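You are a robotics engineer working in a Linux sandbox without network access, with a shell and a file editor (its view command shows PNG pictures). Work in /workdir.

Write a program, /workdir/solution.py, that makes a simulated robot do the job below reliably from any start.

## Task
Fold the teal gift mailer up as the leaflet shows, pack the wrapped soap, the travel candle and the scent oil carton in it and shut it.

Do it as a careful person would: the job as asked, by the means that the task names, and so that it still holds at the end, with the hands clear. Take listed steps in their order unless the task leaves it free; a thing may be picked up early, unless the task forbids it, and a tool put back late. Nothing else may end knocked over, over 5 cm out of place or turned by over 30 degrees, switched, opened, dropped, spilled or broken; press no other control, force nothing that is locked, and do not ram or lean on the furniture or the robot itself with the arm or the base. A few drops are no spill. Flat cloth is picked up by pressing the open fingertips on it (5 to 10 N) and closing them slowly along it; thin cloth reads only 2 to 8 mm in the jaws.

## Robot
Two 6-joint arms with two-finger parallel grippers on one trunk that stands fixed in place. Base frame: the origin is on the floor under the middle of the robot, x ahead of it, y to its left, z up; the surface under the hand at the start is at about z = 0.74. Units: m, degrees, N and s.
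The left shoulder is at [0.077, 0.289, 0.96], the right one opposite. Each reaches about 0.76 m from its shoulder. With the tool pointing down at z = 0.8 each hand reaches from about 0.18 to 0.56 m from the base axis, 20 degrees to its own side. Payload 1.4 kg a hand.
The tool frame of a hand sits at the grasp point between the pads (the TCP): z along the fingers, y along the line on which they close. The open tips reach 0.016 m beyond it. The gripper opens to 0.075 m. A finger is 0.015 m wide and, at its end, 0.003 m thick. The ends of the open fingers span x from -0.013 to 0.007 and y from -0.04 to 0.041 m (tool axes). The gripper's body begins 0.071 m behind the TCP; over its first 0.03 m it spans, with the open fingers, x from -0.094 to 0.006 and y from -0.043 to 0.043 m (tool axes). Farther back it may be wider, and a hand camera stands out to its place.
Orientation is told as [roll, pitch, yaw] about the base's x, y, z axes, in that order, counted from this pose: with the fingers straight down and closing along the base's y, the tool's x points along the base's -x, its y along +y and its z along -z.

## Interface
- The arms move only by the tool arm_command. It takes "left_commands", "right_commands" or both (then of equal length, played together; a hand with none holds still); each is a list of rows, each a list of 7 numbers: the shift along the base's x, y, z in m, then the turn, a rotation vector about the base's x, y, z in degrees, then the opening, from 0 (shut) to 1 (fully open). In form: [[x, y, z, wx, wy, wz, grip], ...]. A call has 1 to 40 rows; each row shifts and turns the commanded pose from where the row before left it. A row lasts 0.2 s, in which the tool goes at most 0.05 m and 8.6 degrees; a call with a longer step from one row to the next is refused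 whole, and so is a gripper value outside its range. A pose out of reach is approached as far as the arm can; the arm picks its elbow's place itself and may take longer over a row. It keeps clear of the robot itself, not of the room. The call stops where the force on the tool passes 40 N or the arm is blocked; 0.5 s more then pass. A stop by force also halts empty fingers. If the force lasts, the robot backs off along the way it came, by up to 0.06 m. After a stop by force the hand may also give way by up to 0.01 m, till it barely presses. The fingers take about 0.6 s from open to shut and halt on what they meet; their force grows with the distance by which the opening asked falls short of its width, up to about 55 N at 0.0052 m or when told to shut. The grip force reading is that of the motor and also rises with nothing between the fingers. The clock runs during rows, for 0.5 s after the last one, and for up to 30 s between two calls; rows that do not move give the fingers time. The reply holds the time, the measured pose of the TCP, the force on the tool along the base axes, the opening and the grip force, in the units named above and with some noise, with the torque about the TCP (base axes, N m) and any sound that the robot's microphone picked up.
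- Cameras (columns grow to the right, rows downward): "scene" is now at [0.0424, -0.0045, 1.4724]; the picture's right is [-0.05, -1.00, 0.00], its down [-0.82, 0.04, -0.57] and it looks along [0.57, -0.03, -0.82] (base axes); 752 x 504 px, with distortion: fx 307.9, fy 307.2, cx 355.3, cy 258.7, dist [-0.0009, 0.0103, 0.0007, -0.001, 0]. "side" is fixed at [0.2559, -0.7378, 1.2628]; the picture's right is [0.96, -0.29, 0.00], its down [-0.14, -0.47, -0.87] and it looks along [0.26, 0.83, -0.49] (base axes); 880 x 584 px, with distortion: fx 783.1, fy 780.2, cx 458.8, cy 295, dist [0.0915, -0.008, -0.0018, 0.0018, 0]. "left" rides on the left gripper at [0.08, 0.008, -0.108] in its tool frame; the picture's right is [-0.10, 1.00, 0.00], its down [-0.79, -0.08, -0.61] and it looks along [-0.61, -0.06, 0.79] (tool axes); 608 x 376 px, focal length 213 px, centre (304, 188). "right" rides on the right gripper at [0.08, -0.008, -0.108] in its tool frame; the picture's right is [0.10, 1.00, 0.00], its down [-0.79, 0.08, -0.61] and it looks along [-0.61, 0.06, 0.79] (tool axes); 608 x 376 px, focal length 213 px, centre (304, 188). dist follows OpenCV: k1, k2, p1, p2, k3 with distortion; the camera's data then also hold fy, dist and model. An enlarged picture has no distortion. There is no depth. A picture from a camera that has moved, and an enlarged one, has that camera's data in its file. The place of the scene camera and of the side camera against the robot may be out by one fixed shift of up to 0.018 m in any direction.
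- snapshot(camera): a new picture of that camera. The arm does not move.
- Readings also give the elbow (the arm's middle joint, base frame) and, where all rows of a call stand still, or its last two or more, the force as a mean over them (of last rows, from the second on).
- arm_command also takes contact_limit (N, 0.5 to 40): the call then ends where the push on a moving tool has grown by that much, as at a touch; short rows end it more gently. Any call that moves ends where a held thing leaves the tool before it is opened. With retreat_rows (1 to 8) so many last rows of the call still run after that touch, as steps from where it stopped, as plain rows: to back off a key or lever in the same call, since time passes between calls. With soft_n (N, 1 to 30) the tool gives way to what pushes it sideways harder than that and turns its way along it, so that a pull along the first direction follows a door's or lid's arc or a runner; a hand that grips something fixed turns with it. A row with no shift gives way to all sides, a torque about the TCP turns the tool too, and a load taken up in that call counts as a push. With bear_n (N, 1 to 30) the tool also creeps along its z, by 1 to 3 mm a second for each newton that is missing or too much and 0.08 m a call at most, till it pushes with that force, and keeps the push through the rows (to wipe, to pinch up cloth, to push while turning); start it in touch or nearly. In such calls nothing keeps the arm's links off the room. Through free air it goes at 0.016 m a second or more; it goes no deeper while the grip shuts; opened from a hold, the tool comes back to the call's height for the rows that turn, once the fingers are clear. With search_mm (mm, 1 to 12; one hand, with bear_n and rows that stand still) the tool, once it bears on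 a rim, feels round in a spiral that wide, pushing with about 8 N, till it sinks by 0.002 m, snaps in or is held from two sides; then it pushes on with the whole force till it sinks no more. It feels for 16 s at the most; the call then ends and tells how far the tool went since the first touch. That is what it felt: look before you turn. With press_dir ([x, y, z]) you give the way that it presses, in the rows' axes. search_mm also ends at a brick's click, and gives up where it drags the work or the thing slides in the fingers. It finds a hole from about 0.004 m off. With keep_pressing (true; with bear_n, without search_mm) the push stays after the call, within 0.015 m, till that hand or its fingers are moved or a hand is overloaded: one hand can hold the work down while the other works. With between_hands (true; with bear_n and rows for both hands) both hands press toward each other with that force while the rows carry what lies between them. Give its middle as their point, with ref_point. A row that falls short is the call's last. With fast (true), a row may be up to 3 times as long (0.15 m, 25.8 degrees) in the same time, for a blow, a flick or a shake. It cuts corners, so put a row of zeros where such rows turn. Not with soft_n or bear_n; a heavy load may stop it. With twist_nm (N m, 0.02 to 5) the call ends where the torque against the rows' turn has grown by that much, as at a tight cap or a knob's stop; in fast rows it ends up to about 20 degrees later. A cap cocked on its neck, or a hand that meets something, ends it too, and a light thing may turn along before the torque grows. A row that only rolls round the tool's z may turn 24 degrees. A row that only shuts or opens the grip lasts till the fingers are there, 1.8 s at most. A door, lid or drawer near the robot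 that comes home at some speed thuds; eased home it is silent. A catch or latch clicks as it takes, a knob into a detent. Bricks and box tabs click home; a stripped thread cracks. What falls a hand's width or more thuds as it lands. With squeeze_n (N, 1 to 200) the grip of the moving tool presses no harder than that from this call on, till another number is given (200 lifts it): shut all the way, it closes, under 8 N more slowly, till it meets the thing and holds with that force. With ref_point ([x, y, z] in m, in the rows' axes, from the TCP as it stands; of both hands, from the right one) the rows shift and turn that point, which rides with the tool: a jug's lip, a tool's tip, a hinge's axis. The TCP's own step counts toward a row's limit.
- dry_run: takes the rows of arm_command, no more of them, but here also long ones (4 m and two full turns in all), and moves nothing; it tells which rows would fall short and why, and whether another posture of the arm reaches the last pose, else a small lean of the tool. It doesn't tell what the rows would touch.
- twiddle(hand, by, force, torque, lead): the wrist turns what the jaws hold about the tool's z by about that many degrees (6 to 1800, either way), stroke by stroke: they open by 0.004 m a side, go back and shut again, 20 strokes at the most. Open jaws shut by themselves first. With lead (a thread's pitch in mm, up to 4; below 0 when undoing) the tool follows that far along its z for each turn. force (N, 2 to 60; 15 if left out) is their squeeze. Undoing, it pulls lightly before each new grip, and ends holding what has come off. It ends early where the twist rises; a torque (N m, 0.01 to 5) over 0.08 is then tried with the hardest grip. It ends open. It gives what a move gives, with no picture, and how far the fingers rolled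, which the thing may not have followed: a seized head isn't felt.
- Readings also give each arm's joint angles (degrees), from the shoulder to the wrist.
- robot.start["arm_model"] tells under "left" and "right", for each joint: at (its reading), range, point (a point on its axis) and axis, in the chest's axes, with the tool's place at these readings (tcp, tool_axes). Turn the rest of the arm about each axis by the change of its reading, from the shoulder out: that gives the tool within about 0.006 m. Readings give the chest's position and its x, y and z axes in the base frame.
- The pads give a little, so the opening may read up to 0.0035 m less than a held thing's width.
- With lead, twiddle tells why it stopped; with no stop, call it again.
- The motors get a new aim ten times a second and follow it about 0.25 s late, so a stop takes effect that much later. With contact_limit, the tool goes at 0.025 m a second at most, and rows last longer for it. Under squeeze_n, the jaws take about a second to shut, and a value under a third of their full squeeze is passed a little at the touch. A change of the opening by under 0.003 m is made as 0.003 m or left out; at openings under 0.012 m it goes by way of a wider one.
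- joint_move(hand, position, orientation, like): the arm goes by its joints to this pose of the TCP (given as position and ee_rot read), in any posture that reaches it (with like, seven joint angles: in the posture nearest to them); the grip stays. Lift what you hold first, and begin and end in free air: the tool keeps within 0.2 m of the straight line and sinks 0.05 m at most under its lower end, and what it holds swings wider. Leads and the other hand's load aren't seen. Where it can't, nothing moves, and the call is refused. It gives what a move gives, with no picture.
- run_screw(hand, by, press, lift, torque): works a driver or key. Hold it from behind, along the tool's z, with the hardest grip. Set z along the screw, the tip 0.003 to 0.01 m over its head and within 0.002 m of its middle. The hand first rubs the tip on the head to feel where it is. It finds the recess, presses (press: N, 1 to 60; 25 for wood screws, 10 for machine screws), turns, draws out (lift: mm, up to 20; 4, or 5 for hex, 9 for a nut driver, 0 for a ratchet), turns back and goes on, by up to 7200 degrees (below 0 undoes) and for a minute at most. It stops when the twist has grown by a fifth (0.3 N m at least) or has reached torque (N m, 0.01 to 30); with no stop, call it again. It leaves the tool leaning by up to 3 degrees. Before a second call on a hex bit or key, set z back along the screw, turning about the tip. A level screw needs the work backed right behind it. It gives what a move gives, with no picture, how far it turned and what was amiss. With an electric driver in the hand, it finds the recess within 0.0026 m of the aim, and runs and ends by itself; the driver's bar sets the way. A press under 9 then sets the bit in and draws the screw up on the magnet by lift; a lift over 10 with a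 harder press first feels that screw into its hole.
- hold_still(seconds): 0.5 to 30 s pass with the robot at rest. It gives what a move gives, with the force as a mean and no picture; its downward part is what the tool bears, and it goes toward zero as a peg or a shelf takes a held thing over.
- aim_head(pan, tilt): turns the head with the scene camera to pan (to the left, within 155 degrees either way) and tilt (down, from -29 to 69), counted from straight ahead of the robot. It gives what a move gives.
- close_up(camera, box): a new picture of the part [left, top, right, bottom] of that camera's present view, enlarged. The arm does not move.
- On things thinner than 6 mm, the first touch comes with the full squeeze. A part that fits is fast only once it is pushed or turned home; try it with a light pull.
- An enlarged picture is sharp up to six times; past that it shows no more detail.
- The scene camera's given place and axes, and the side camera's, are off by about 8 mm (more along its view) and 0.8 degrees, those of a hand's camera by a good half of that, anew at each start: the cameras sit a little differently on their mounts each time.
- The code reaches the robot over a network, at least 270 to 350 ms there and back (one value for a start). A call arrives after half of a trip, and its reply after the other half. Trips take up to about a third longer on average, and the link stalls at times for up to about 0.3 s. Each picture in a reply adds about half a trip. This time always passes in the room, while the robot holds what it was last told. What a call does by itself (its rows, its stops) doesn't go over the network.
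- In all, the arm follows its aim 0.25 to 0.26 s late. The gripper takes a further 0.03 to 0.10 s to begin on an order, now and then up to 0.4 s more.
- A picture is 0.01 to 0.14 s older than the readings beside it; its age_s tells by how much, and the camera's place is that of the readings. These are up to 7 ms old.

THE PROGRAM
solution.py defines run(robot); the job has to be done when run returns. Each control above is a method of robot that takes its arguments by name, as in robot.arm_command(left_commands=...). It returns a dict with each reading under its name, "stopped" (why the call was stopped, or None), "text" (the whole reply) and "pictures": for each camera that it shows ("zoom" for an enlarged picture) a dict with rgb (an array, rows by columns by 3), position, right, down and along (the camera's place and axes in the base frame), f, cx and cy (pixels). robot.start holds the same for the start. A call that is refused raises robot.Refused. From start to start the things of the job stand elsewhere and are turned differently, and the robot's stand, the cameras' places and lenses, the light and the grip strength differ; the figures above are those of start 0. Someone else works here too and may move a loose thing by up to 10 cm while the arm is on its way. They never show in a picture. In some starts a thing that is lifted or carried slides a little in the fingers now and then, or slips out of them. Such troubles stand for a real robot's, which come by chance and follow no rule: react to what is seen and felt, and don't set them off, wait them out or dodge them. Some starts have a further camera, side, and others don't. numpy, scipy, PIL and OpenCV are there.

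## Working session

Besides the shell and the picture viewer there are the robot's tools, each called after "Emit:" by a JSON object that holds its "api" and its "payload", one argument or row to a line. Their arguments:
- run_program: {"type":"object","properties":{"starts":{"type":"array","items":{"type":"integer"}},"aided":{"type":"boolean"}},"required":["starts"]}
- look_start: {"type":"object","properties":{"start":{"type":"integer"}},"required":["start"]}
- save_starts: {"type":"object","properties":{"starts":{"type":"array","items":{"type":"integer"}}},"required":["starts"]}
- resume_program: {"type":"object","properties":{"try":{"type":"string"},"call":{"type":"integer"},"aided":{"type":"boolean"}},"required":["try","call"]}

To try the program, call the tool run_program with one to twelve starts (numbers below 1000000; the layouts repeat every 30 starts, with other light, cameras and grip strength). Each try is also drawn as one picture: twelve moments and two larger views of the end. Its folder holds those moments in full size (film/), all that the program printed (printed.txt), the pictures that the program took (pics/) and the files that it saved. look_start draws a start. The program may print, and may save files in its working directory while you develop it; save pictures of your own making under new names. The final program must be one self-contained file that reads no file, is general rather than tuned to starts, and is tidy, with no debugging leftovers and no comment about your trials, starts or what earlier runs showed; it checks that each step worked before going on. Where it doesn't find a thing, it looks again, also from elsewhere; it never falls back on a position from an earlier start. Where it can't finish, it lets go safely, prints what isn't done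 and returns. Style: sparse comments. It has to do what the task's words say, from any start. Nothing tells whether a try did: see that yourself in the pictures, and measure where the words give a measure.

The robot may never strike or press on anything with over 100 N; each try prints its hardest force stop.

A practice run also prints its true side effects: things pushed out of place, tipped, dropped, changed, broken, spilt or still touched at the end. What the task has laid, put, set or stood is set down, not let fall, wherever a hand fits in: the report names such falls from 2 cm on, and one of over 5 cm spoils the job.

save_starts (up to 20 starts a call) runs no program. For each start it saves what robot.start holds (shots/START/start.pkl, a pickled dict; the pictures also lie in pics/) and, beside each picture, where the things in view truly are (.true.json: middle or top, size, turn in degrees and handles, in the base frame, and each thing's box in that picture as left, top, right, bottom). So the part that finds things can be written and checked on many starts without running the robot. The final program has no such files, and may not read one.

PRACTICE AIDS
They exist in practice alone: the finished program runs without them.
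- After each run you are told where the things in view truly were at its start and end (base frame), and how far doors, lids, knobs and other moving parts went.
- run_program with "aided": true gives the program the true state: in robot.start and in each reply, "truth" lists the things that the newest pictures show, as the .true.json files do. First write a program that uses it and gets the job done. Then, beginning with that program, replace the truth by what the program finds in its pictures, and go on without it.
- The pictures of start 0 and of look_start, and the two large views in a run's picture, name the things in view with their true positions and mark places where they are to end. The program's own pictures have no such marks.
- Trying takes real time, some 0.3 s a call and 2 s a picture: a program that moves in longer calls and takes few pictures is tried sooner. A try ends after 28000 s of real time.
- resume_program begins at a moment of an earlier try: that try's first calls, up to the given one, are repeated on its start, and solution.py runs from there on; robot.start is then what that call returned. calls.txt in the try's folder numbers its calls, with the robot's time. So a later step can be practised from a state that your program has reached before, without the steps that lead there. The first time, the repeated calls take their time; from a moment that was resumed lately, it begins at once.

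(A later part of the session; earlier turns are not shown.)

View /workdir/runs/119_start296/film.png

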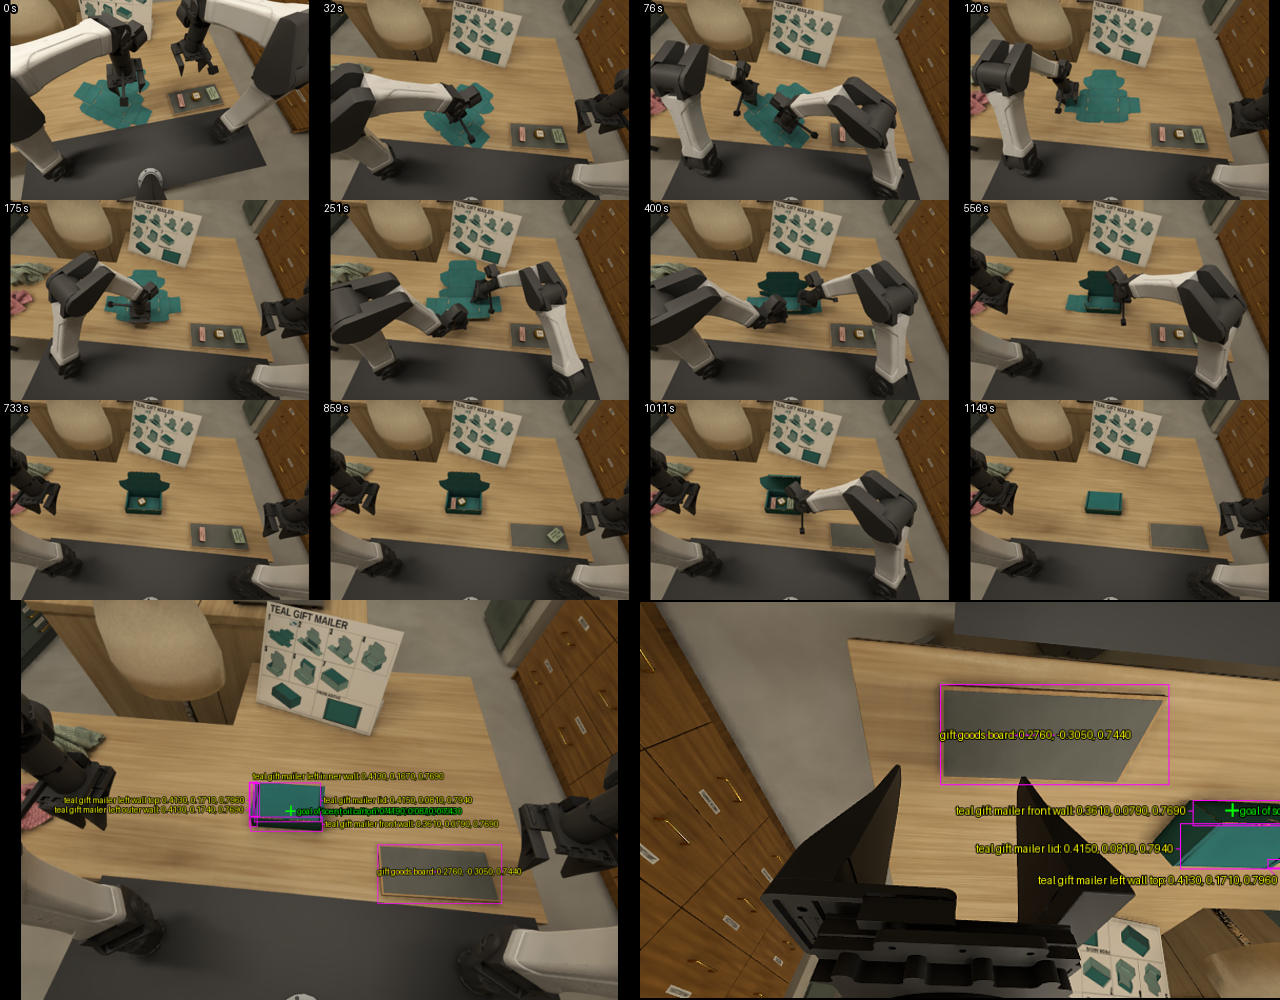

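```bash
cd /workdir && sed -n 1,12p runs/119_start296/calls.txt | cut -c1-260; grep -n -i "stop\|force" runs/119_start296/calls.txt | cut -c1-260 | head -20; cat src/dev.py; cat mk.sh
```

```text
1 2.9 s arm_command
2 4.4 s aim_head
3 4.8 s snapshot
4 5.5 s close_up
5 6.1 s snapshot
6 9.4 s arm_command
7 9.7 s snapshot
8 13.1 s arm_command
9 13.4 s snapshot
10 18.1 s arm_command
11 18.4 s snapshot
12 22.1 s arm_command
# ======== dev harness
import pickle, os, glob, time
np.set_printoptions(suppress=True, precision=1, linewidth=220)
def say(*a): print(*[round(float(x),1) if isinstance(x,(float,np.floating)) else x for x in a])
class Counted:
    def __init__(s,robot,n=0): s._r=robot; s.start=robot.start; s.Refused=robot.Refused; s.n=n; s.truth={t['name']:t for t in robot.start.get('truth',[])}; s.clock=0; s.last={}
    def __getattr__(s,k):
        f=getattr(s._r,k)
        def g(**kw):
            s.n+=1; r=f(**kw); s.clock=r.get('clock',s.clock); s.last=r
            s.truth.update({t['name']:t for t in r.get('truth',[])})
            odd=[f'{a}: {v}'[:200] for a,v in r.items() if a not in ('stopped','text','clock','chest position','chest axes','head pan, tilt','truth','pictures') and not a.startswith(('left_','right_')) and 'joints allow' not in a and 'stops so far' not in a and not a.startswith('stopped')]
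            pass
            if (odd or r.get('stopped')) and k not in('dry_run','snapshot','close_up'): print('  !',s.n,k,r.get('stopped'),odd)
            return r
        return g
def plain(o): return {k:v for k,v in vars(o).items() if k not in('robot','hands','arms','scene','mailer','rgb','teal','card','colours','table','goods','last_look')}
def ck(j,name):
    st={k:v for k,v in j.hands.state.items() if k!='pictures'}
    pickle.dump(dict(n=j.robot.n,job=plain(j),hands={**plain(j.hands),'state':st,'goals':{s:vars(w) for s,w in j.hands.goals.items()}},arms={s:plain(a) for s,a in j.hands.arms.items()},scene=plain(j.scene),mailer=plain(j.mailer),table=plain(j.table),goods=[plain(g) for g in getattr(j,'goods',[])],truth=j.robot.truth),open(f'ck_{name}.pkl','wb'))
    print(f'== {name} call {j.robot.n} t={j.robot.clock:.0f}')
def new(cls,d): o=cls.__new__(cls); vars(o).update(d); return o
def pick_ck(robot,cks):
    def t(c):
        tr,name=c.split(':'); n=pickle.load(open(f'/workdir/runs/{tr}/ck_{name}.pkl','rb'))['n']
        return abs([float(l.split()[1]) for l in open(f'/workdir/runs/{tr}/calls.txt') if l.split()[0]==str(n)][0]-robot.start['clock'])
    return min(cks.split(),key=t).split(':')
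def resume(robot,cls,tr,name):
    d=pickle.load(open(f'/workdir/runs/{tr}/ck_{name}.pkl','rb')); r=Counted(robot,d['n']); r.truth={**d['truth'],**r.truth}
    j=new(cls,d['job']); j.robot=r; j.hands=new(Hands,d['hands']); j.hands.robot=r; vars(j.hands).setdefault('goals',{}); j.hands.arms={s:new(Arm,a) for s,a in d['arms'].items()}
    for a in j.hands.arms.values(): a.limits=np.maximum(a.range.T+[[2],[-2]],vec(-180,-180,STRAIGHT_ELBOW,-180,-180,-180))
    j.hands.goals={s:new(Way,w) for s,w in j.hands.goals.items()}
    vars(j).setdefault('tabs',{1:0,-1:0}); vars(j).setdefault('pried',set()); vars(j).setdefault('wall',None); j.scene=new(View,d['scene']); j.mailer=new(Mailer,d['mailer'])
    if 'table' in d: j.table=new(Table,d['table'])
    if d.get('goods'): j.goods=[new(Good,g) for g in d['goods']]
    return j
TN={'front':'front wall','back':'back wall','lid':'lid','tuck':'tuck flap'}
for _s in SIDES:
    for _a,_b in (('front ear','front ear'),('back ear','back ear'),('outer','outer wall'),('top','wall top'),('inner','inner wall'),('wing','lid wing')): TN[_a,_s]=NAME[_s]+' '+_b
def short(n): return n if isinstance(n,str) else NAME[n[1]][0].upper()+''.join(w[:2] for w in n[0].split())
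def true_angles(j): return {k:j.robot.truth['teal gift mailer '+v]['now'] for k,v in TN.items() if 'teal gift mailer '+v in j.robot.truth}
def true_place(j):
    m=j.robot.truth['teal gift mailer']; return vec(1e3*m['centre'][0],1e3*m['centre'][1],m['yaw']+90)
def fmt(a): return ' '.join(f'{short(k)}={v:.0f}' for k,v in a.items() if abs(v)>1.6)
from scipy.spatial import cKDTree
def hand_cloud(gap):
    P=[]
    for s in np.r_[0:30:3,30:82:5]:
        x0=np.interp(s,[0,47,70],[-8,-48,-94]); y1=np.interp(s,[0,26,69],[2.2,7,24.5])
        for x in np.linspace(x0,6.5,max(3,int((6.5-x0)/5))):
            for y in (0,y1): P+=[(x,gap/2+y,16-s),(x,-gap/2-y,16-s)]
    for s in (81,98,115):
        for x in np.linspace(-97,7,12):
            for y in np.linspace(-43,43,10): P.append((x,y,16-s))
    for s in range(115,270,12):
        for a in range(0,360,20): P.append((-44+(30 if s<210 else 42)*cos(a),(30 if s<210 else 42)*sin(a),16-s))
    for k in np.linspace(0,1,8): P+=[(7+70*k,y,16-112-25*k) for y in(-10,10)]
    for x in (72,92,112):
        for y in(-24,0,24):
            for s in(120,140,160): P.append((x,y,16-s))
    return np.array(P)-TIP
def cloud(w): return hand_cloud(w.gap)@w.rot.T+w.tip
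def hand_gap(a,b): return cKDTree(cloud(a)).query(cloud(b))[0].min()
def panel_gaps(w,m,below=8,smin=0):
    C=cloud(w); C=C[-(C-w.tip)@w.rot[:,2]>=smin]; out={}
    for n,(R,t) in m.frames().items():
        p=PANELS[n]; L=(C-t)@R; d=np.hypot(np.maximum((L[:,:2]@p.normals.T-p.limits).max(1),0),np.maximum(abs(L[:,2]-CARD/2)-CARD/2,0))
        if d.min()<below: out[short(n)]=(round(float(d.min()),1),int(-(C[d.argmin()]-w.tip)@w.rot[:,2]))
    return out
def now(j,s): return Way(*j.hands.pose(s),j.hands.gap(s))
VERBOSE=[1]; SHOWN={}
def news(j):
    a=true_angles(j); out={k:v for k,v in a.items() if abs(v-SHOWN.get(k,0))>0.8}; SHOWN.update(out)
    return ' '.join(f'{short(k)}={v:.0f}' for k,v in out.items())
def tr(j,tag,*sides,fresh=False):
    if not VERBOSE[0]: return
    m=j.mailer; h=j.hands; hg=hand_gap(*[Way(*h.told[s],h.gaps[s]) for s in SIDES])
    if fresh and j.robot.truth: j.picture_of(m)
    print(' ',tag,' '.join(f'{NAME[s][0]}:{m.local(h.tip(s)).round()} F{h.force(s)@m.rot}' for s in sides),'|',news(j),'|',true_place(j) if j.robot.truth and fresh else '',f'HANDS {hg:.0f}' if hg<40 else '')
def trace(j,tag,side,way):
    if VERBOSE[0]>1: tr(j,f'{tag} lag {(way.tip-j.hands.tip(side))@j.mailer.rot}',side,fresh=VERBOSE[0]>2)
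def true_good(j,g):
    t=j.robot.truth[g.name]; off=j.offset
    g.foot=vec(1e3*t['centre'][0]+off[0],1e3*t['centre'][1]+off[1],1e3*t['foot_top_z'][0]); g.heading=t['yaw']+off[2]
STOP=[None]; CHEAT=[0]; TRIES=[99]
class Stop(Exception): pass
LOUD={}
def dev_step(j,key,n):
    if LOUD: VERBOSE[0]=LOUD.get(key[0],1)
    if n>=TRIES[0]: raise Stop()
    name=key[0]+''.join(c for c in key[1][:24] if c.isalpha() or c=='-')[:8]+str(n)
    if name==STOP[0]: ck(j,name); raise Stop()
    ck(j,name)
def fresh_angles(j):
    seen={t['name'] for t in j.robot.last.get('truth',[])}
    return {k:v for k,v in true_angles(j).items() if 'teal gift mailer '+TN[k] in seen}
def dev_keep(j,view,m,before,creases):
    d=dict(view=plain(view),rgb=view.rgb.astype('uint8'),place=m.place.copy(),prior=dict(m.angles),before=dict(before.angles),creases=creases)
    if j.robot.truth: d.update(true=true_angles(j),fresh=list(fresh_angles(j)),true_place=true_place(j))
    pickle.dump(d,open(f'look_{j.robot.n:03d}.pkl','wb'))
SEEN={}
def dev_seen(j,m,view,share,count):
    ch={k:v for k,v in m.angles.items() if abs(v-SEEN.get(k,0))>2.5}; SEEN.update(ch)
    out=f'  look {j.robot.n} {m.place} {share:.2f}/{count} '+' '.join(f'{short(k)}={v:.0f}' for k,v in ch.items())
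    if j.robot.truth:
        ta=fresh_angles(j); bad={k:v for k,v in ta.items() if abs(v-m.angles[k])>3}
        out+=f' | off {m.place-true_place(j)} '+' '.join(f'{short(k)} {m.angles[k]:.0f}!={v:.0f}' for k,v in bad.items())
        if CHEAT[0]: m.angles.update({k:v for k,v in ta.items() if abs(v-m.angles[k])>CHEAT[0]})
    print(out)
def skeleton(j,s,w):
    a=j.hands.arms[s]; q=a.aim(w)[0]; _,_,J,P=a.true(q); ax=J[3:].T
    seg=[(P[2]+30*EZ,P[3]),(P[3]-25*ax[3],P[3]+25*ax[3]),(P[3],P[4]),(P[4]-40*ax[4],P[4]+25*ax[4]),(P[5],w.tip+w.rot@vec(-42,0,-125))]
    return np.vstack([np.linspace(p,r,10) for p,r in seg])
def arm_gap(j,wl,wr):
    A,B=skeleton(j,LEFT,wl),skeleton(j,RIGHT,wr); D=np.linalg.norm(A[:,None]-B[None],axis=2)-76; i,k=np.unravel_index(D.argmin(),D.shape)
    x=min(cKDTree(A).query(cloud(wr))[0].min(),cKDTree(B).query(cloud(wl))[0].min())-38
    return f'{D.min():.0f}({i/10:.1f},{k/10:.1f})/{x:.0f}/{hand_gap(wl,wr):.0f}'
def wrist_gaps(j,s,w,m,below=20):
    C=skeleton(j,s,w)[10:40]; out={}
    for n,(R,t) in m.frames().items():
        p=PANELS[n]; L=(C-t)@R; d=np.hypot(np.maximum((L[:,:2]@p.normals.T-p.limits).max(1),0),abs(L[:,2]))-38
        if d.min()<below: out['w'+short(n)]=round(float(d.min()))
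    return out
def goods_truth(j): return {n:t for n,t in j.robot.truth.items() if 'mailer ' not in n}
def dev_found(j,v,missing):
    pickle.dump(dict(view=plain(v),rgb=v.rgb.astype('uint8'),truth=goods_truth(j),place=j.mailer.place),open(f'goods_{j.robot.n:03d}.pkl','wb'))
    out=[]
    for g in j.goods:
        if g in missing: out.append('MISSING'); continue
        t=j.robot.truth.get(g.name); o=f'{j.mailer.local(g.foot).round()}/{wrap(g.heading-j.mailer.place[2],180):.0f}'
        if t:
            tm=Mailer(true_place(j)); o+=f" err{(j.mailer.local(g.foot)-tm.local(vec(*(1e3*np.array(t['centre'][:2])),1e3*t['foot_top_z'][0]))).round()}"+(f" TILT{t['tilt']}" if t['tilt']>3 else '')
        out.append(o)
    print('  goods',*out)
def dev_hand(j,g):
    v=j.hand_view(RIGHT)
    pickle.dump(dict(view=plain(v),rgb=v.rgb.astype('uint8'),truth=goods_truth(j),good=plain(g)),open(f'hand_{j.robot.n:03d}.pkl','wb'))
def dev_film(j):
    try: j.robot.snapshot(camera='side')
    except Exception as e: pass

def dev_end(j):
    if j.mailer is not None: ck(j,'end')
    if j.robot.truth: print('END',fmt(true_angles(j)))
def probe(j,side,way,d):
    h=j.hands; a=h.arms[side]; poses=[h.told[side]]+[a.read(a.aim(w)[1])[:2] for w in [way.but(120*EZ-60*d),way.but(-60*d)]+[way.but(k*d) for k in range(0,60,5)]]
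    rows=[[*(difference(p,q)/[1e3,1e3,1e3,1,1,1]).tolist(),float(way.gap/75)] for p,q in zip(poses,poses[1:])]
    print('PROBE',j.robot.dry_run(**{NAME[side]+'_commands':rows})['text'][:300])
def adopt(robot,tr,name,angles):
    j=resume(robot,Job,tr,name); h=j.hands; h.state.update({k:v for k,v in robot.start.items() if k!='pictures'}); h.goals={}
    h.told={s:h.reading(s) for s in SIDES}; h.gaps={s:h.gap(s) for s in SIDES}; h.trims={s:0 for s in SIDES}
    j.mailer=find_mailer(j.overview(),Mailer((420,120,5)).folded(angles),range(-30,31,3),200)[0]; return j
SHUTTING={**locked(LEFT),**locked(RIGHT),('wing',1):92,('wing',-1):92,'lid':42,'tuck':66}
cd /workdir; cat $(ls src/?.py) src/dev.py - > solution.py; python3 -m py_compile solution.py && echo built
```

```bash
cd /workdir && wc -l src/*.py && cat src/b.py
```

```text
    70 src/a.py
   240 src/b.py
    77 src/base0.py
   134 src/c.py
   278 src/d.py
   153 src/dev.py
    70 src/e.py
   209 src/f.py
   220 src/g.py
   325 src/h.py
   237 src/i.py
   203 src/j.py
   119 src/k.py
    46 src/kin0.py
  2381 total
# ---------------------------------------------------------------- arms

JOINTS = [0, 1, 3, 4, 5, 6]
STIFFNESS = np.radians([80e3, 80e3, 80e3, 10e3, 10e3, 10e3])  # N mm per degree
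FRICTION = vec(400, 600, 600, 80, 80, 80)  # N mm
GIVE = 0.08  # how much the links yield under load, as a share of what the motors show
STRAIGHT_ELBOW = 30
TIP = vec(-2.5, 0, 16)  # middle of the fingers' end, in the tool frame
FULL_GAP = 75.0
# Boxes round the gripper's body, the wrist, the camera's stalk and the camera, from the fingertip in tool axes.
BULK = np.array([[(-94, -43, -115), (10, 43, -72)], [(-80, -38, -270), (-4, 38, -115)],
                 [(9, -10, -140), (80, 10, -112)], [(74, -24, -160), (115, 24, -120)]])


class Arm:
    """Kinematics of one arm: as the motors read it, and as it truly stands."""

    def __init__(self, start, side):
        model = start['arm_model'][NAME[side]]
        chest = np.array(start['chest position'])
        self.side = side
        self.zero = np.array(model['at'])[JOINTS]
        self.range = np.array(model['range'])[JOINTS]
        self.limits = np.maximum(self.range.T + [[2], [-2]], vec(-180, -180, STRAIGHT_ELBOW, -180, -180, -180))
        self.points = 1e3 * (np.array(model['point'])[JOINTS] + chest)
        self.axes = [unit(a) for a in np.array(model['axis'])[JOINTS]]
        self.tcp = 1e3 * (np.array(model['tcp']) + chest)
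        self.tool = Rotation.from_matrix(np.array(model['tool_axes']).T).as_matrix()
        self.offsets, self.shift = np.zeros(6), np.zeros(3)
        self.lens_turn, self.lens_shift = np.zeros(3), np.zeros(3)

    def read(self, q):
        """Fingertip, tool axes, Jacobian (per degree) and joint places for these joint angles."""
        rot, move, axes, points = np.eye(3), np.zeros(3), [], []
        for axis, point, angle in zip(self.axes, self.points, q - self.zero):
            axes.append(rot @ axis)
            points.append(rot @ point + move)
            step = turn(axis, angle)
            move = move + rot @ (point - step @ point)
            rot = rot @ step
        axes, points = np.array(axes), np.array(points)
        tip = rot @ (self.tcp + self.tool @ TIP) + move
        jacobian = np.vstack([np.radians(np.cross(axes, tip - points).T), axes.T])
        return tip, rot @ self.tool, jacobian, points

    def true(self, q):
        tip, rot, jacobian, points = self.read(q + self.offsets)
        return tip + self.shift, rot, jacobian, points + self.shift

    def solve(self, model, tip, rot, q, limits=None):
        """Joint angles for a pose. Where they would pass their limits, the hand leans to keep its tip in place."""
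        low, high = self.range.T if limits is None else limits
        q = np.clip(q, low, high)
        for _ in range(30):
            at, axes, jacobian, _ = model(q)
            turns = vec(0.3, 0.15, 0.3)[:, None] * rot.T
            jacobian = np.vstack([jacobian[:3], turns @ jacobian[3:], 0.02 * np.eye(6)])
            error = np.r_[tip - at, turns @ to_rotvec(rot @ axes.T), np.zeros(6)]
            step = np.linalg.lstsq(jacobian, error, rcond=None)[0]
            if (q + step < low).any() or (q + step > high).any():
                step = lsq_linear(jacobian, error, (low - q, high - q), method='bvls').x
            q = q + step * min(1, 25 / (abs(step).max() + 1e-9))
            if abs(step).max() < 0.01:
                break
        return q

    def guess(self, tip):
        out = tip - self.points[0]
        swing = -self.side * np.degrees(np.arctan2(out[1], out[0]))
        return vec(swing, 35, 90, 40, 90, swing)

    def nearest(self, tip, rot):
        return self.read(self.solve(self.read, tip, rot, self.guess(tip), self.limits))[:2]

    def yielding(self, q, way):
        jacobian = self.true(q)[2]
        return (1 + GIVE) * (np.degrees(jacobian[:3].T) @ way.force + jacobian[3:].T @ way.moment) / STIFFNESS

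    def aim(self, way):
        """The joint angles at a waypoint, and those to command so that the hand exerts its load there."""
        q = self.solve(self.true, way.tip, way.rot, self.guess(way.tip), self.limits)
        q = self.solve(self.true, way.tip, way.rot, q, self.limits - self.yielding(q, way))
        return q, np.clip(q + self.yielding(q, way), *self.limits)

    def margin(self, way, obstacles=np.zeros((1, 3))):
        """How comfortably a waypoint is reached, roughly in degrees; negative if it is not."""
        q, told = self.aim(way)
        tip, rot, _, _ = self.true(q)
        miss = np.linalg.norm(np.r_[tip - way.tip, to_rotvec(rot @ way.rot.T)])
        near = ((obstacles - tip) @ rot)[:, None]
        room = np.maximum(BULK[:, 0] - near, near - BULK[:, 1]).max(2).min()
        tip, rot, _, points = self.read(told)
        body = [tip + rot @ p for p in ([105, 0, -140], [-42, 0, -110], [-42, 0, -210])] + [points[3]]
        slab = min(max(p[0] - 140, p[2] - 880) - r for p, r in zip(body, (25, 65, 40, 45)))
        pole = min(np.hypot(*p[:2]) for p in body) - 130
        shoulder = np.linalg.norm(body[0] - points[1]) - 75
        return min(abs(told - self.limits).min() - miss, slab / 2, pole / 2, shoulder / 2, room / 1.5)


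class Way:
    """A waypoint: true fingertip place, tool axes, finger gap, and the load to exert there."""

    def __init__(self, tip, rot, gap=0.0, force=(0, 0, 0), moment=(0, 0, 0)):
        self.tip, self.rot, self.gap = np.array(tip, float), rot, gap
        self.force, self.moment = np.array(force, float), np.array(moment, float)

    def but(self, shift=0.0, **changes):
        return Way(**{**vars(self), 'tip': self.tip + shift, **changes})


def difference(start, end):
    """The shift of the TCP and the turn that lead from one pose to another."""
    return np.r_[end[0] - start[0] - (end[1] - start[1]) @ TIP, to_rotvec(end[1] @ start[1].T)]


def between(start, end, share):
    return start[0] + share * (end[0] - start[0]), from_rotvec(share * to_rotvec(end[1] @ start[1].T)) @ start[1]


class Hands:
    """Moves both hands by true poses, and keeps track of what the robot was told."""

    carrying, clicks = False, 0

    def __init__(self, robot):
        self.robot = robot
        self.state = dict(robot.start)
        self.arms = {s: Arm(robot.start, s) for s in SIDES}
        self.told = {s: self.reading(s) for s in SIDES}
        self.gaps = {s: self.gap(s) for s in SIDES}
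        self.trims = {s: 1 for s in SIDES}
        self.goals = {}

    def note(self, reply):
        self.state.update(reply)
        self.clicks += str(reply.get('heard')).count('click')
        return reply

    def reading(self, side):
        rot = Rotation.from_euler('xyz', self.state[NAME[side] + '_ee_rot'], degrees=True).as_matrix() @ DOWN
        return 1e3 * np.array(self.state[NAME[side] + '_position']) + rot @ TIP, rot

    def gap(self, side):
        return min(FULL_GAP, 1e3 * self.state[NAME[side] + '_finger_gap'])

    def joints(self, side):
        arm = self.arms[side]
        return arm.solve(arm.read, *self.reading(side), np.array(self.state[NAME[side] + '_joint angles'])[JOINTS])

    def lag(self, side):
        arm, q = self.arms[side], self.joints(side)
        return q, arm.solve(arm.read, *self.told[side], q) - q

    def pose(self, side):
        q, lag = self.lag(side)
        return self.arms[side].true(q - GIVE * lag)[:2]

    def tip(self, side):
        return self.pose(side)[0]

    def force(self, side):
        """What the fingertip exerts, from how far the soft joints lag behind their aim."""
        q, lag = self.lag(side)
        lever = np.degrees(self.arms[side].true(q)[2][:3].T)
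        return np.linalg.lstsq(lever / FRICTION[:, None], STIFFNESS * lag / FRICTION, rcond=None)[0]

    def rows(self, paths, step):
        """The commanded poses and gaps, row by row, each with the number of its waypoint."""
        def longest(pairs, step, angle):
            steps = np.array([difference(a, b) for a, b in pairs]).reshape(-1, 2, 3)
            return (np.linalg.norm(steps, axis=2) / [step, angle]).max()

        rows, poses = [], dict(self.told)
        for leg in range(max(map(len, paths.values()))):
            ways = {s: path[min(leg, len(path) - 1)] for s, path in paths.items()}
            ends = {s: self.arms[s].read(self.arms[s].aim(way)[1])[:2] for s, way in ways.items()}
            least = int(longest([(poses[s], ends[s]) for s in paths], step, 8)) + 1
            for count in range(least, 4 * least + 4):
                lines = {s: [poses[s]] + [self.arms[s].nearest(*between(poses[s], ends[s], k / count))
                                          for k in range(1, count)] + [ends[s]] for s in paths}
                if longest([pair for line in lines.values() for pair in zip(line, line[1:])], 49, 8.5) < 1:
                    break
            else:
                raise Halted('there is no smooth way')
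            rows += [(leg, {s: (lines[s][k + 1], np.clip(ways[s].gap, 0, FULL_GAP)) for s in paths})
                     for k in range(count)]
            poses.update(ends)
        return rows

    def play(self, rows, **options):
        """One call of the robot. Returns how many rows were done, and why it ended early if it did."""
        sides, commands = list(rows[0][1]), {}
        poses = {s: [self.told[s]] + [row[s][0] for _, row in rows] for s in sides}
        for s in sides:
            commands[NAME[s] + '_commands'] = [
                [*(difference(a, b) / [1e3, 1e3, 1e3, 1, 1, 1]).tolist(), float(row[s][1] / FULL_GAP)]
                for a, b, (_, row) in zip(poses[s], poses[s][1:], rows)]
        idle = {s: self.reading(s) for s in SIDES if s not in sides}
        try:
            reply = self.note(self.robot.arm_command(**commands, **options))
        except self.robot.Refused as why:
            raise Halted(f'refused: {why}')
        short = {s: why for s in sides for key, why in reply.items() if key.startswith(NAME[s] + ' hand out of reach')}
        trouble = reply['stopped'] or ' '.join(short.values())
        numbers = re.findall(r'row (\d+)', trouble)
        done = min([int(n) for n in numbers] + [len(rows)])
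        for s in sides:
            self.told[s], self.gaps[s] = rows[done - 1][1][s]
        for s, why in short.items():
            length = np.linalg.norm(difference(*poses[s][done - 1:done + 1])[:3])
            lack = 1e3 * float((re.findall(r'short by ([\d.]+) m', why) or [0])[0])
            self.told[s], self.trims[s] = between(*poses[s][done - 1:done + 1], max(0, 1 - lack / (length + 0.1))), 0
        for s in SIDES if reply['stopped'] else ():
            self.told[s], self.trims[s] = idle.get(s) or self.reading(s), 0
        return done, trouble

    def move(self, paths, step=35.0, rest=0, patience=3, **options):
        """Play a path (or one waypoint) for each hand named."""
        paths = {s: p if isinstance(p, list) else [p] for s, p in paths.items()}
        bearing = [s for s, goal in self.goals.items() if any(way.force[2] < -10 for way in [goal] + paths.get(s, []))]
        self.goals.update({s: path[-1] for s, path in paths.items()})
        rows = self.rows(paths, step)
        rows += rows[-1:] * rest
        for first in range(0, len(rows), 40):
            done, trouble = self.play(rows[first:first + 40], **options)
            # Card sliding out of the jaws stops a call, and so may the friction in an arm that bears down hard.
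            # Any stop takes the load off both hands.
            strained = [s for s in bearing if re.search(NAME[s] + r' hand\): the force .* at 4[0-5] N', trouble)]
            if patience and (strained or 'left the tool' in trouble and not self.carrying):
                paths = {s: paths.get(s, [])[rows[first + done - 1][0]:] or [goal] for s, goal in self.goals.items()}
                paths.update({s: [way.but(force=0.85 * way.force) for way in paths[s]] for s in strained})
                return self.move(paths, step, rest, patience - 1, **options)
            if trouble:
                raise (Crowded if 'other arm' in trouble else Halted)(trouble)

    def trim(self, side):
        """With the hand at rest in free air, correct the record of what it was told."""
        self.trims[side] += 1
        self.told[side] = between(self.told[side], self.reading(side), max(1 / self.trims[side], 0.1))
```

```bash
cd /workdir && awk '$2>690 && $2<1000' runs/119_start296/calls.txt | awk '{printf "%s:%s:%s ", $1,$2,substr($4,1,4)}'; echo; ls runs/119_start296/pics | tr '\n' ' ' | cut -c1-3000
```

```text
275:690.3:arm_ 276:693.6:arm_ 277:696.9:arm_ 278:697.4:clos 279:700.7:clos 280:705.0:arm_ 281:705.3:clos 282:706.7:arm_ 283:707.0:snap 284:709.2:arm_ 285:713.6:arm_ 286:717.7:arm_ 287:718.0:clos 288:721.6:arm_ 289:721.9:clos 290:725.7:arm_ 291:727.8:arm_ 292:729.8:arm_ 293:733.5:arm_ 294:733.8:clos 295:734.7:clos 296:738.8:arm_ 297:739.1:clos 298:740.5:arm_ 299:740.8:snap 300:743.0:arm_ 301:747.6:arm_ 302:751.0:arm_ 303:752.9:arm_ 304:754.9:arm_ 305:756.7:arm_ 306:760.2:arm_ 307:760.5:clos 308:761.4:clos 309:765.9:arm_ 310:766.2:clos 311:767.6:arm_ 312:767.9:snap 313:770.1:arm_ 314:774.7:arm_ 315:778.4:arm_ 316:778.7:clos 317:782.7:arm_ 318:783.0:clos 319:787.1:arm_ 320:788.9:arm_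 321:791.0:arm_ 322:794.8:arm_ 323:795.1:clos 324:796.0:clos 325:799.3:arm_ 326:799.6:clos 327:801.0:arm_ 328:801.3:snap 329:803.5:arm_ 330:807.9:arm_ 331:810.5:arm_ 332:812.4:arm_ 333:814.4:arm_ 334:816.2:arm_ 335:819.0:arm_ 336:819.3:clos 337:820.3:clos 338:824.2:arm_ 339:824.5:clos 340:825.9:arm_ 341:826.3:snap 342:827.6:arm_ 343:828.9:arm_ 344:829.9:arm_ 345:832.2:arm_ 346:833.6:arm_ 347:834.6:arm_ 348:836.9:arm_ 349:839.2:arm_ 350:839.5:clos 351:840.5:clos 352:844.1:arm_ 353:844.5:clos 354:845.9:arm_ 355:846.1:snap 356:848.3:arm_ 357:849.5:arm_ 358:850.6:arm_ 359:852.2:arm_ 360:853.2:arm_ 361:855.4:arm_ 362:858.0:arm_ 363:858.3:clos 364:859.2:clos 365:862.9:arm_ 366:863.2:clos 367:864.6:arm_ 368:864.9:snap 369:867.4:arm_ 370:868.6:arm_ 371:869.6:arm_ 372:871.8:arm_ 373:874.3:arm_ 374:874.6:clos 375:875.5:clos 376:879.3:arm_ 377:879.6:clos 378:881.0:arm_ 379:881.2:snap 380:883.5:arm_ 381:887.9:arm_ 382:892.3:arm_ 383:892.6:clos 384:895.8:arm_ 385:896.1:clos 386:900.2:arm_ 387:902.0:arm_ 388:904.0:arm_ 389:907.5:arm_ 390:907.8:clos 391:908.8:clos 392:913.2:arm_ 393:913.5:clos 394:915.3:arm_ 395:917.3:arm_ 396:919.4:arm_ 397:923.6:arm_ 398:923.9:clos 399:926.2:arm_ 400:930.2:arm_ 401:934.5:arm_ 402:936.9:arm_ 403:940.0:arm_ 404:943.0:arm_ 405:947.3:arm_ 406:947.6:clos 407:952.3:arm_ 408:952.6:clos 409:954.4:arm_ 410:957.6:arm_ 411:960.5:arm_ 412:964.9:arm_ 413:965.2:clos 414:967.0:arm_ 415:968.9:arm_ 416:969.9:arm_ 417:971.2:arm_ 418:972.2:arm_ 419:973.7:arm_ 420:974.7:arm_ 421:976.0:arm_ 422:977.3:arm_ 423:978.5:arm_ 424:979.5:arm_ 425:980.8:arm_ 426:982.0:arm_ 427:983.2:arm_ 428:984.4:arm_ 429:989.1:arm_ 430:991.3:arm_ 431:993.8:arm_ 432:997.1:arm_ 433:997.4:clos 
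000_left.json 000_left.png 000_right.json 000_right.png 000_scene.json 000_scene.png 000_side.json 000_side.png 003_scene.json 003_scene.png 004_zoom.json 004_zoom.png 005_scene.json 005_scene.png 007_left.json 007_left.png 010_left.json 010_left.png 013_left.json 013_left.png 015_left.json 015_left.png 018_left.json 018_left.png 021_left.json 021_left.png 025_right.json 025_right.png 027_right.json 027_right.png 030_right.json 030_right.png 032_right.json 032_right.png 035_right.json 035_right.png 037_right.json 037_right.png 040_zoom.json 040_zoom.png 041_zoom.json 041_zoom.png 044_zoom.json 044_zoom.png 047_zoom.json 047_zoom.png 053_zoom.json 053_zoom.png 056_zoom.json 056_zoom.png 059_zoom.json 059_zoom.png 065_zoom.json 065_zoom.png 068_zoom.json 068_zoom.png 076_zoom.json 076_zoom.png 078_zoom.json 078_zoom.png 086_zoom.json 086_zoom.png 089_zoom.json 089_zoom.png 096_zoom.json 096_zoom.png 099_zoom.json 099_zoom.png 106_zoom.json 106_zoom.png 109_zoom.json 109_zoom.png 122_zoom.json 122_zoom.png 125_zoom.json 125_zoom.png 128_zoom.json 128_zoom.png 143_zoom.json 143_zoom.png 145_zoom.json 145_zoom.png 149_zoom.json 149_zoom.png 164_zoom.json 164_zoom.png 166_zoom.json 166_zoom.png 169_zoom.json 169_zoom.png 182_zoom.json 182_zoom.png 184_zoom.json 184_zoom.png 188_zoom.json 188_zoom.png 197_zoom.json 197_zoom.png 199_zoom.json 199_zoom.png 203_zoom.json 203_zoom.png 229_zoom.json 229_zoom.png 231_zoom.json 231_zoom.png 236_zoom.json 236_zoom.png 250_zoom.json 250_zoom.png 252_zoom.json 252_zoom.png 259_zoom.json 259_zoom.png 262_zoom.json 262_zoom.png 267_zoom.json 267_zoom.png 273_zoom.json 273_zoom.png 276_zoom.json 276_zoom.png 279_zoom.json 279_zoom.png 283_zoom.json 283_zoom.png 307_zoom.json 307_zoom.png 309_zoom.json 309_zoom.png 324_zoom.json 324_zoom.png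 325_zoom.json 325_zoom.png 327_zoom.json 327_zoom.png 329_right.json 329_right.png 333_zoom.json 333_zoom.png 335_zoom.json 335_zoom.png 341_zoom.json 341_zoom.png 342_zoom.json 342_zoom.png 344_zoom.json 344_zoom.png 346_right.json 346_right.png 354_zoom.json 354_zoom.png 355_zoom.json 355_zoom.png 357_zoom.json 357_zoom.png 359_right.json 359_right.png 364_zoom.json 364_zoom.png 366_zoom.json 366_zoom.png 371_zoom.json 371_zoom.png 372_zoom.json 372_zoom.png 374_zoom.json 374_zoom.png 376_right.json 376_right.png 385_zoom.json 385_zoom.png 386_zoom.json 386_zoom.png 388_zoom.json 388_zoom.png 390_right.json 390_right.png 399_zoom.json 399_zoom.png 400_zoom.json 400_zoom.png 402_zoom.json 402_zoom.png 404_right.json 404_right.png 412_zoom.json 412_zoom.png 413_zoom.json 413_zoom.png 416_zoom.json 416_zoom.png 418_right.json 418_right.png 424_zoom.json 424_zoom.png 425_zoom.json 425_zoom.png 427_zoom.json 427_zoom.png 429_right.json 429_right.png 433_zoom.json 433_zoom.png 435_zoom.json 435_zoom.png 441_zoom.json 441_zoom.png 442_zoom.json 442_zoom.png 444_zoom.json 444_zoom.png 449_zoom.json 449_zoom.png 457_zoom.json 457_zoom.png 459_zoom.json 459_zoom.png 465_zoom.json 465_zoo
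```

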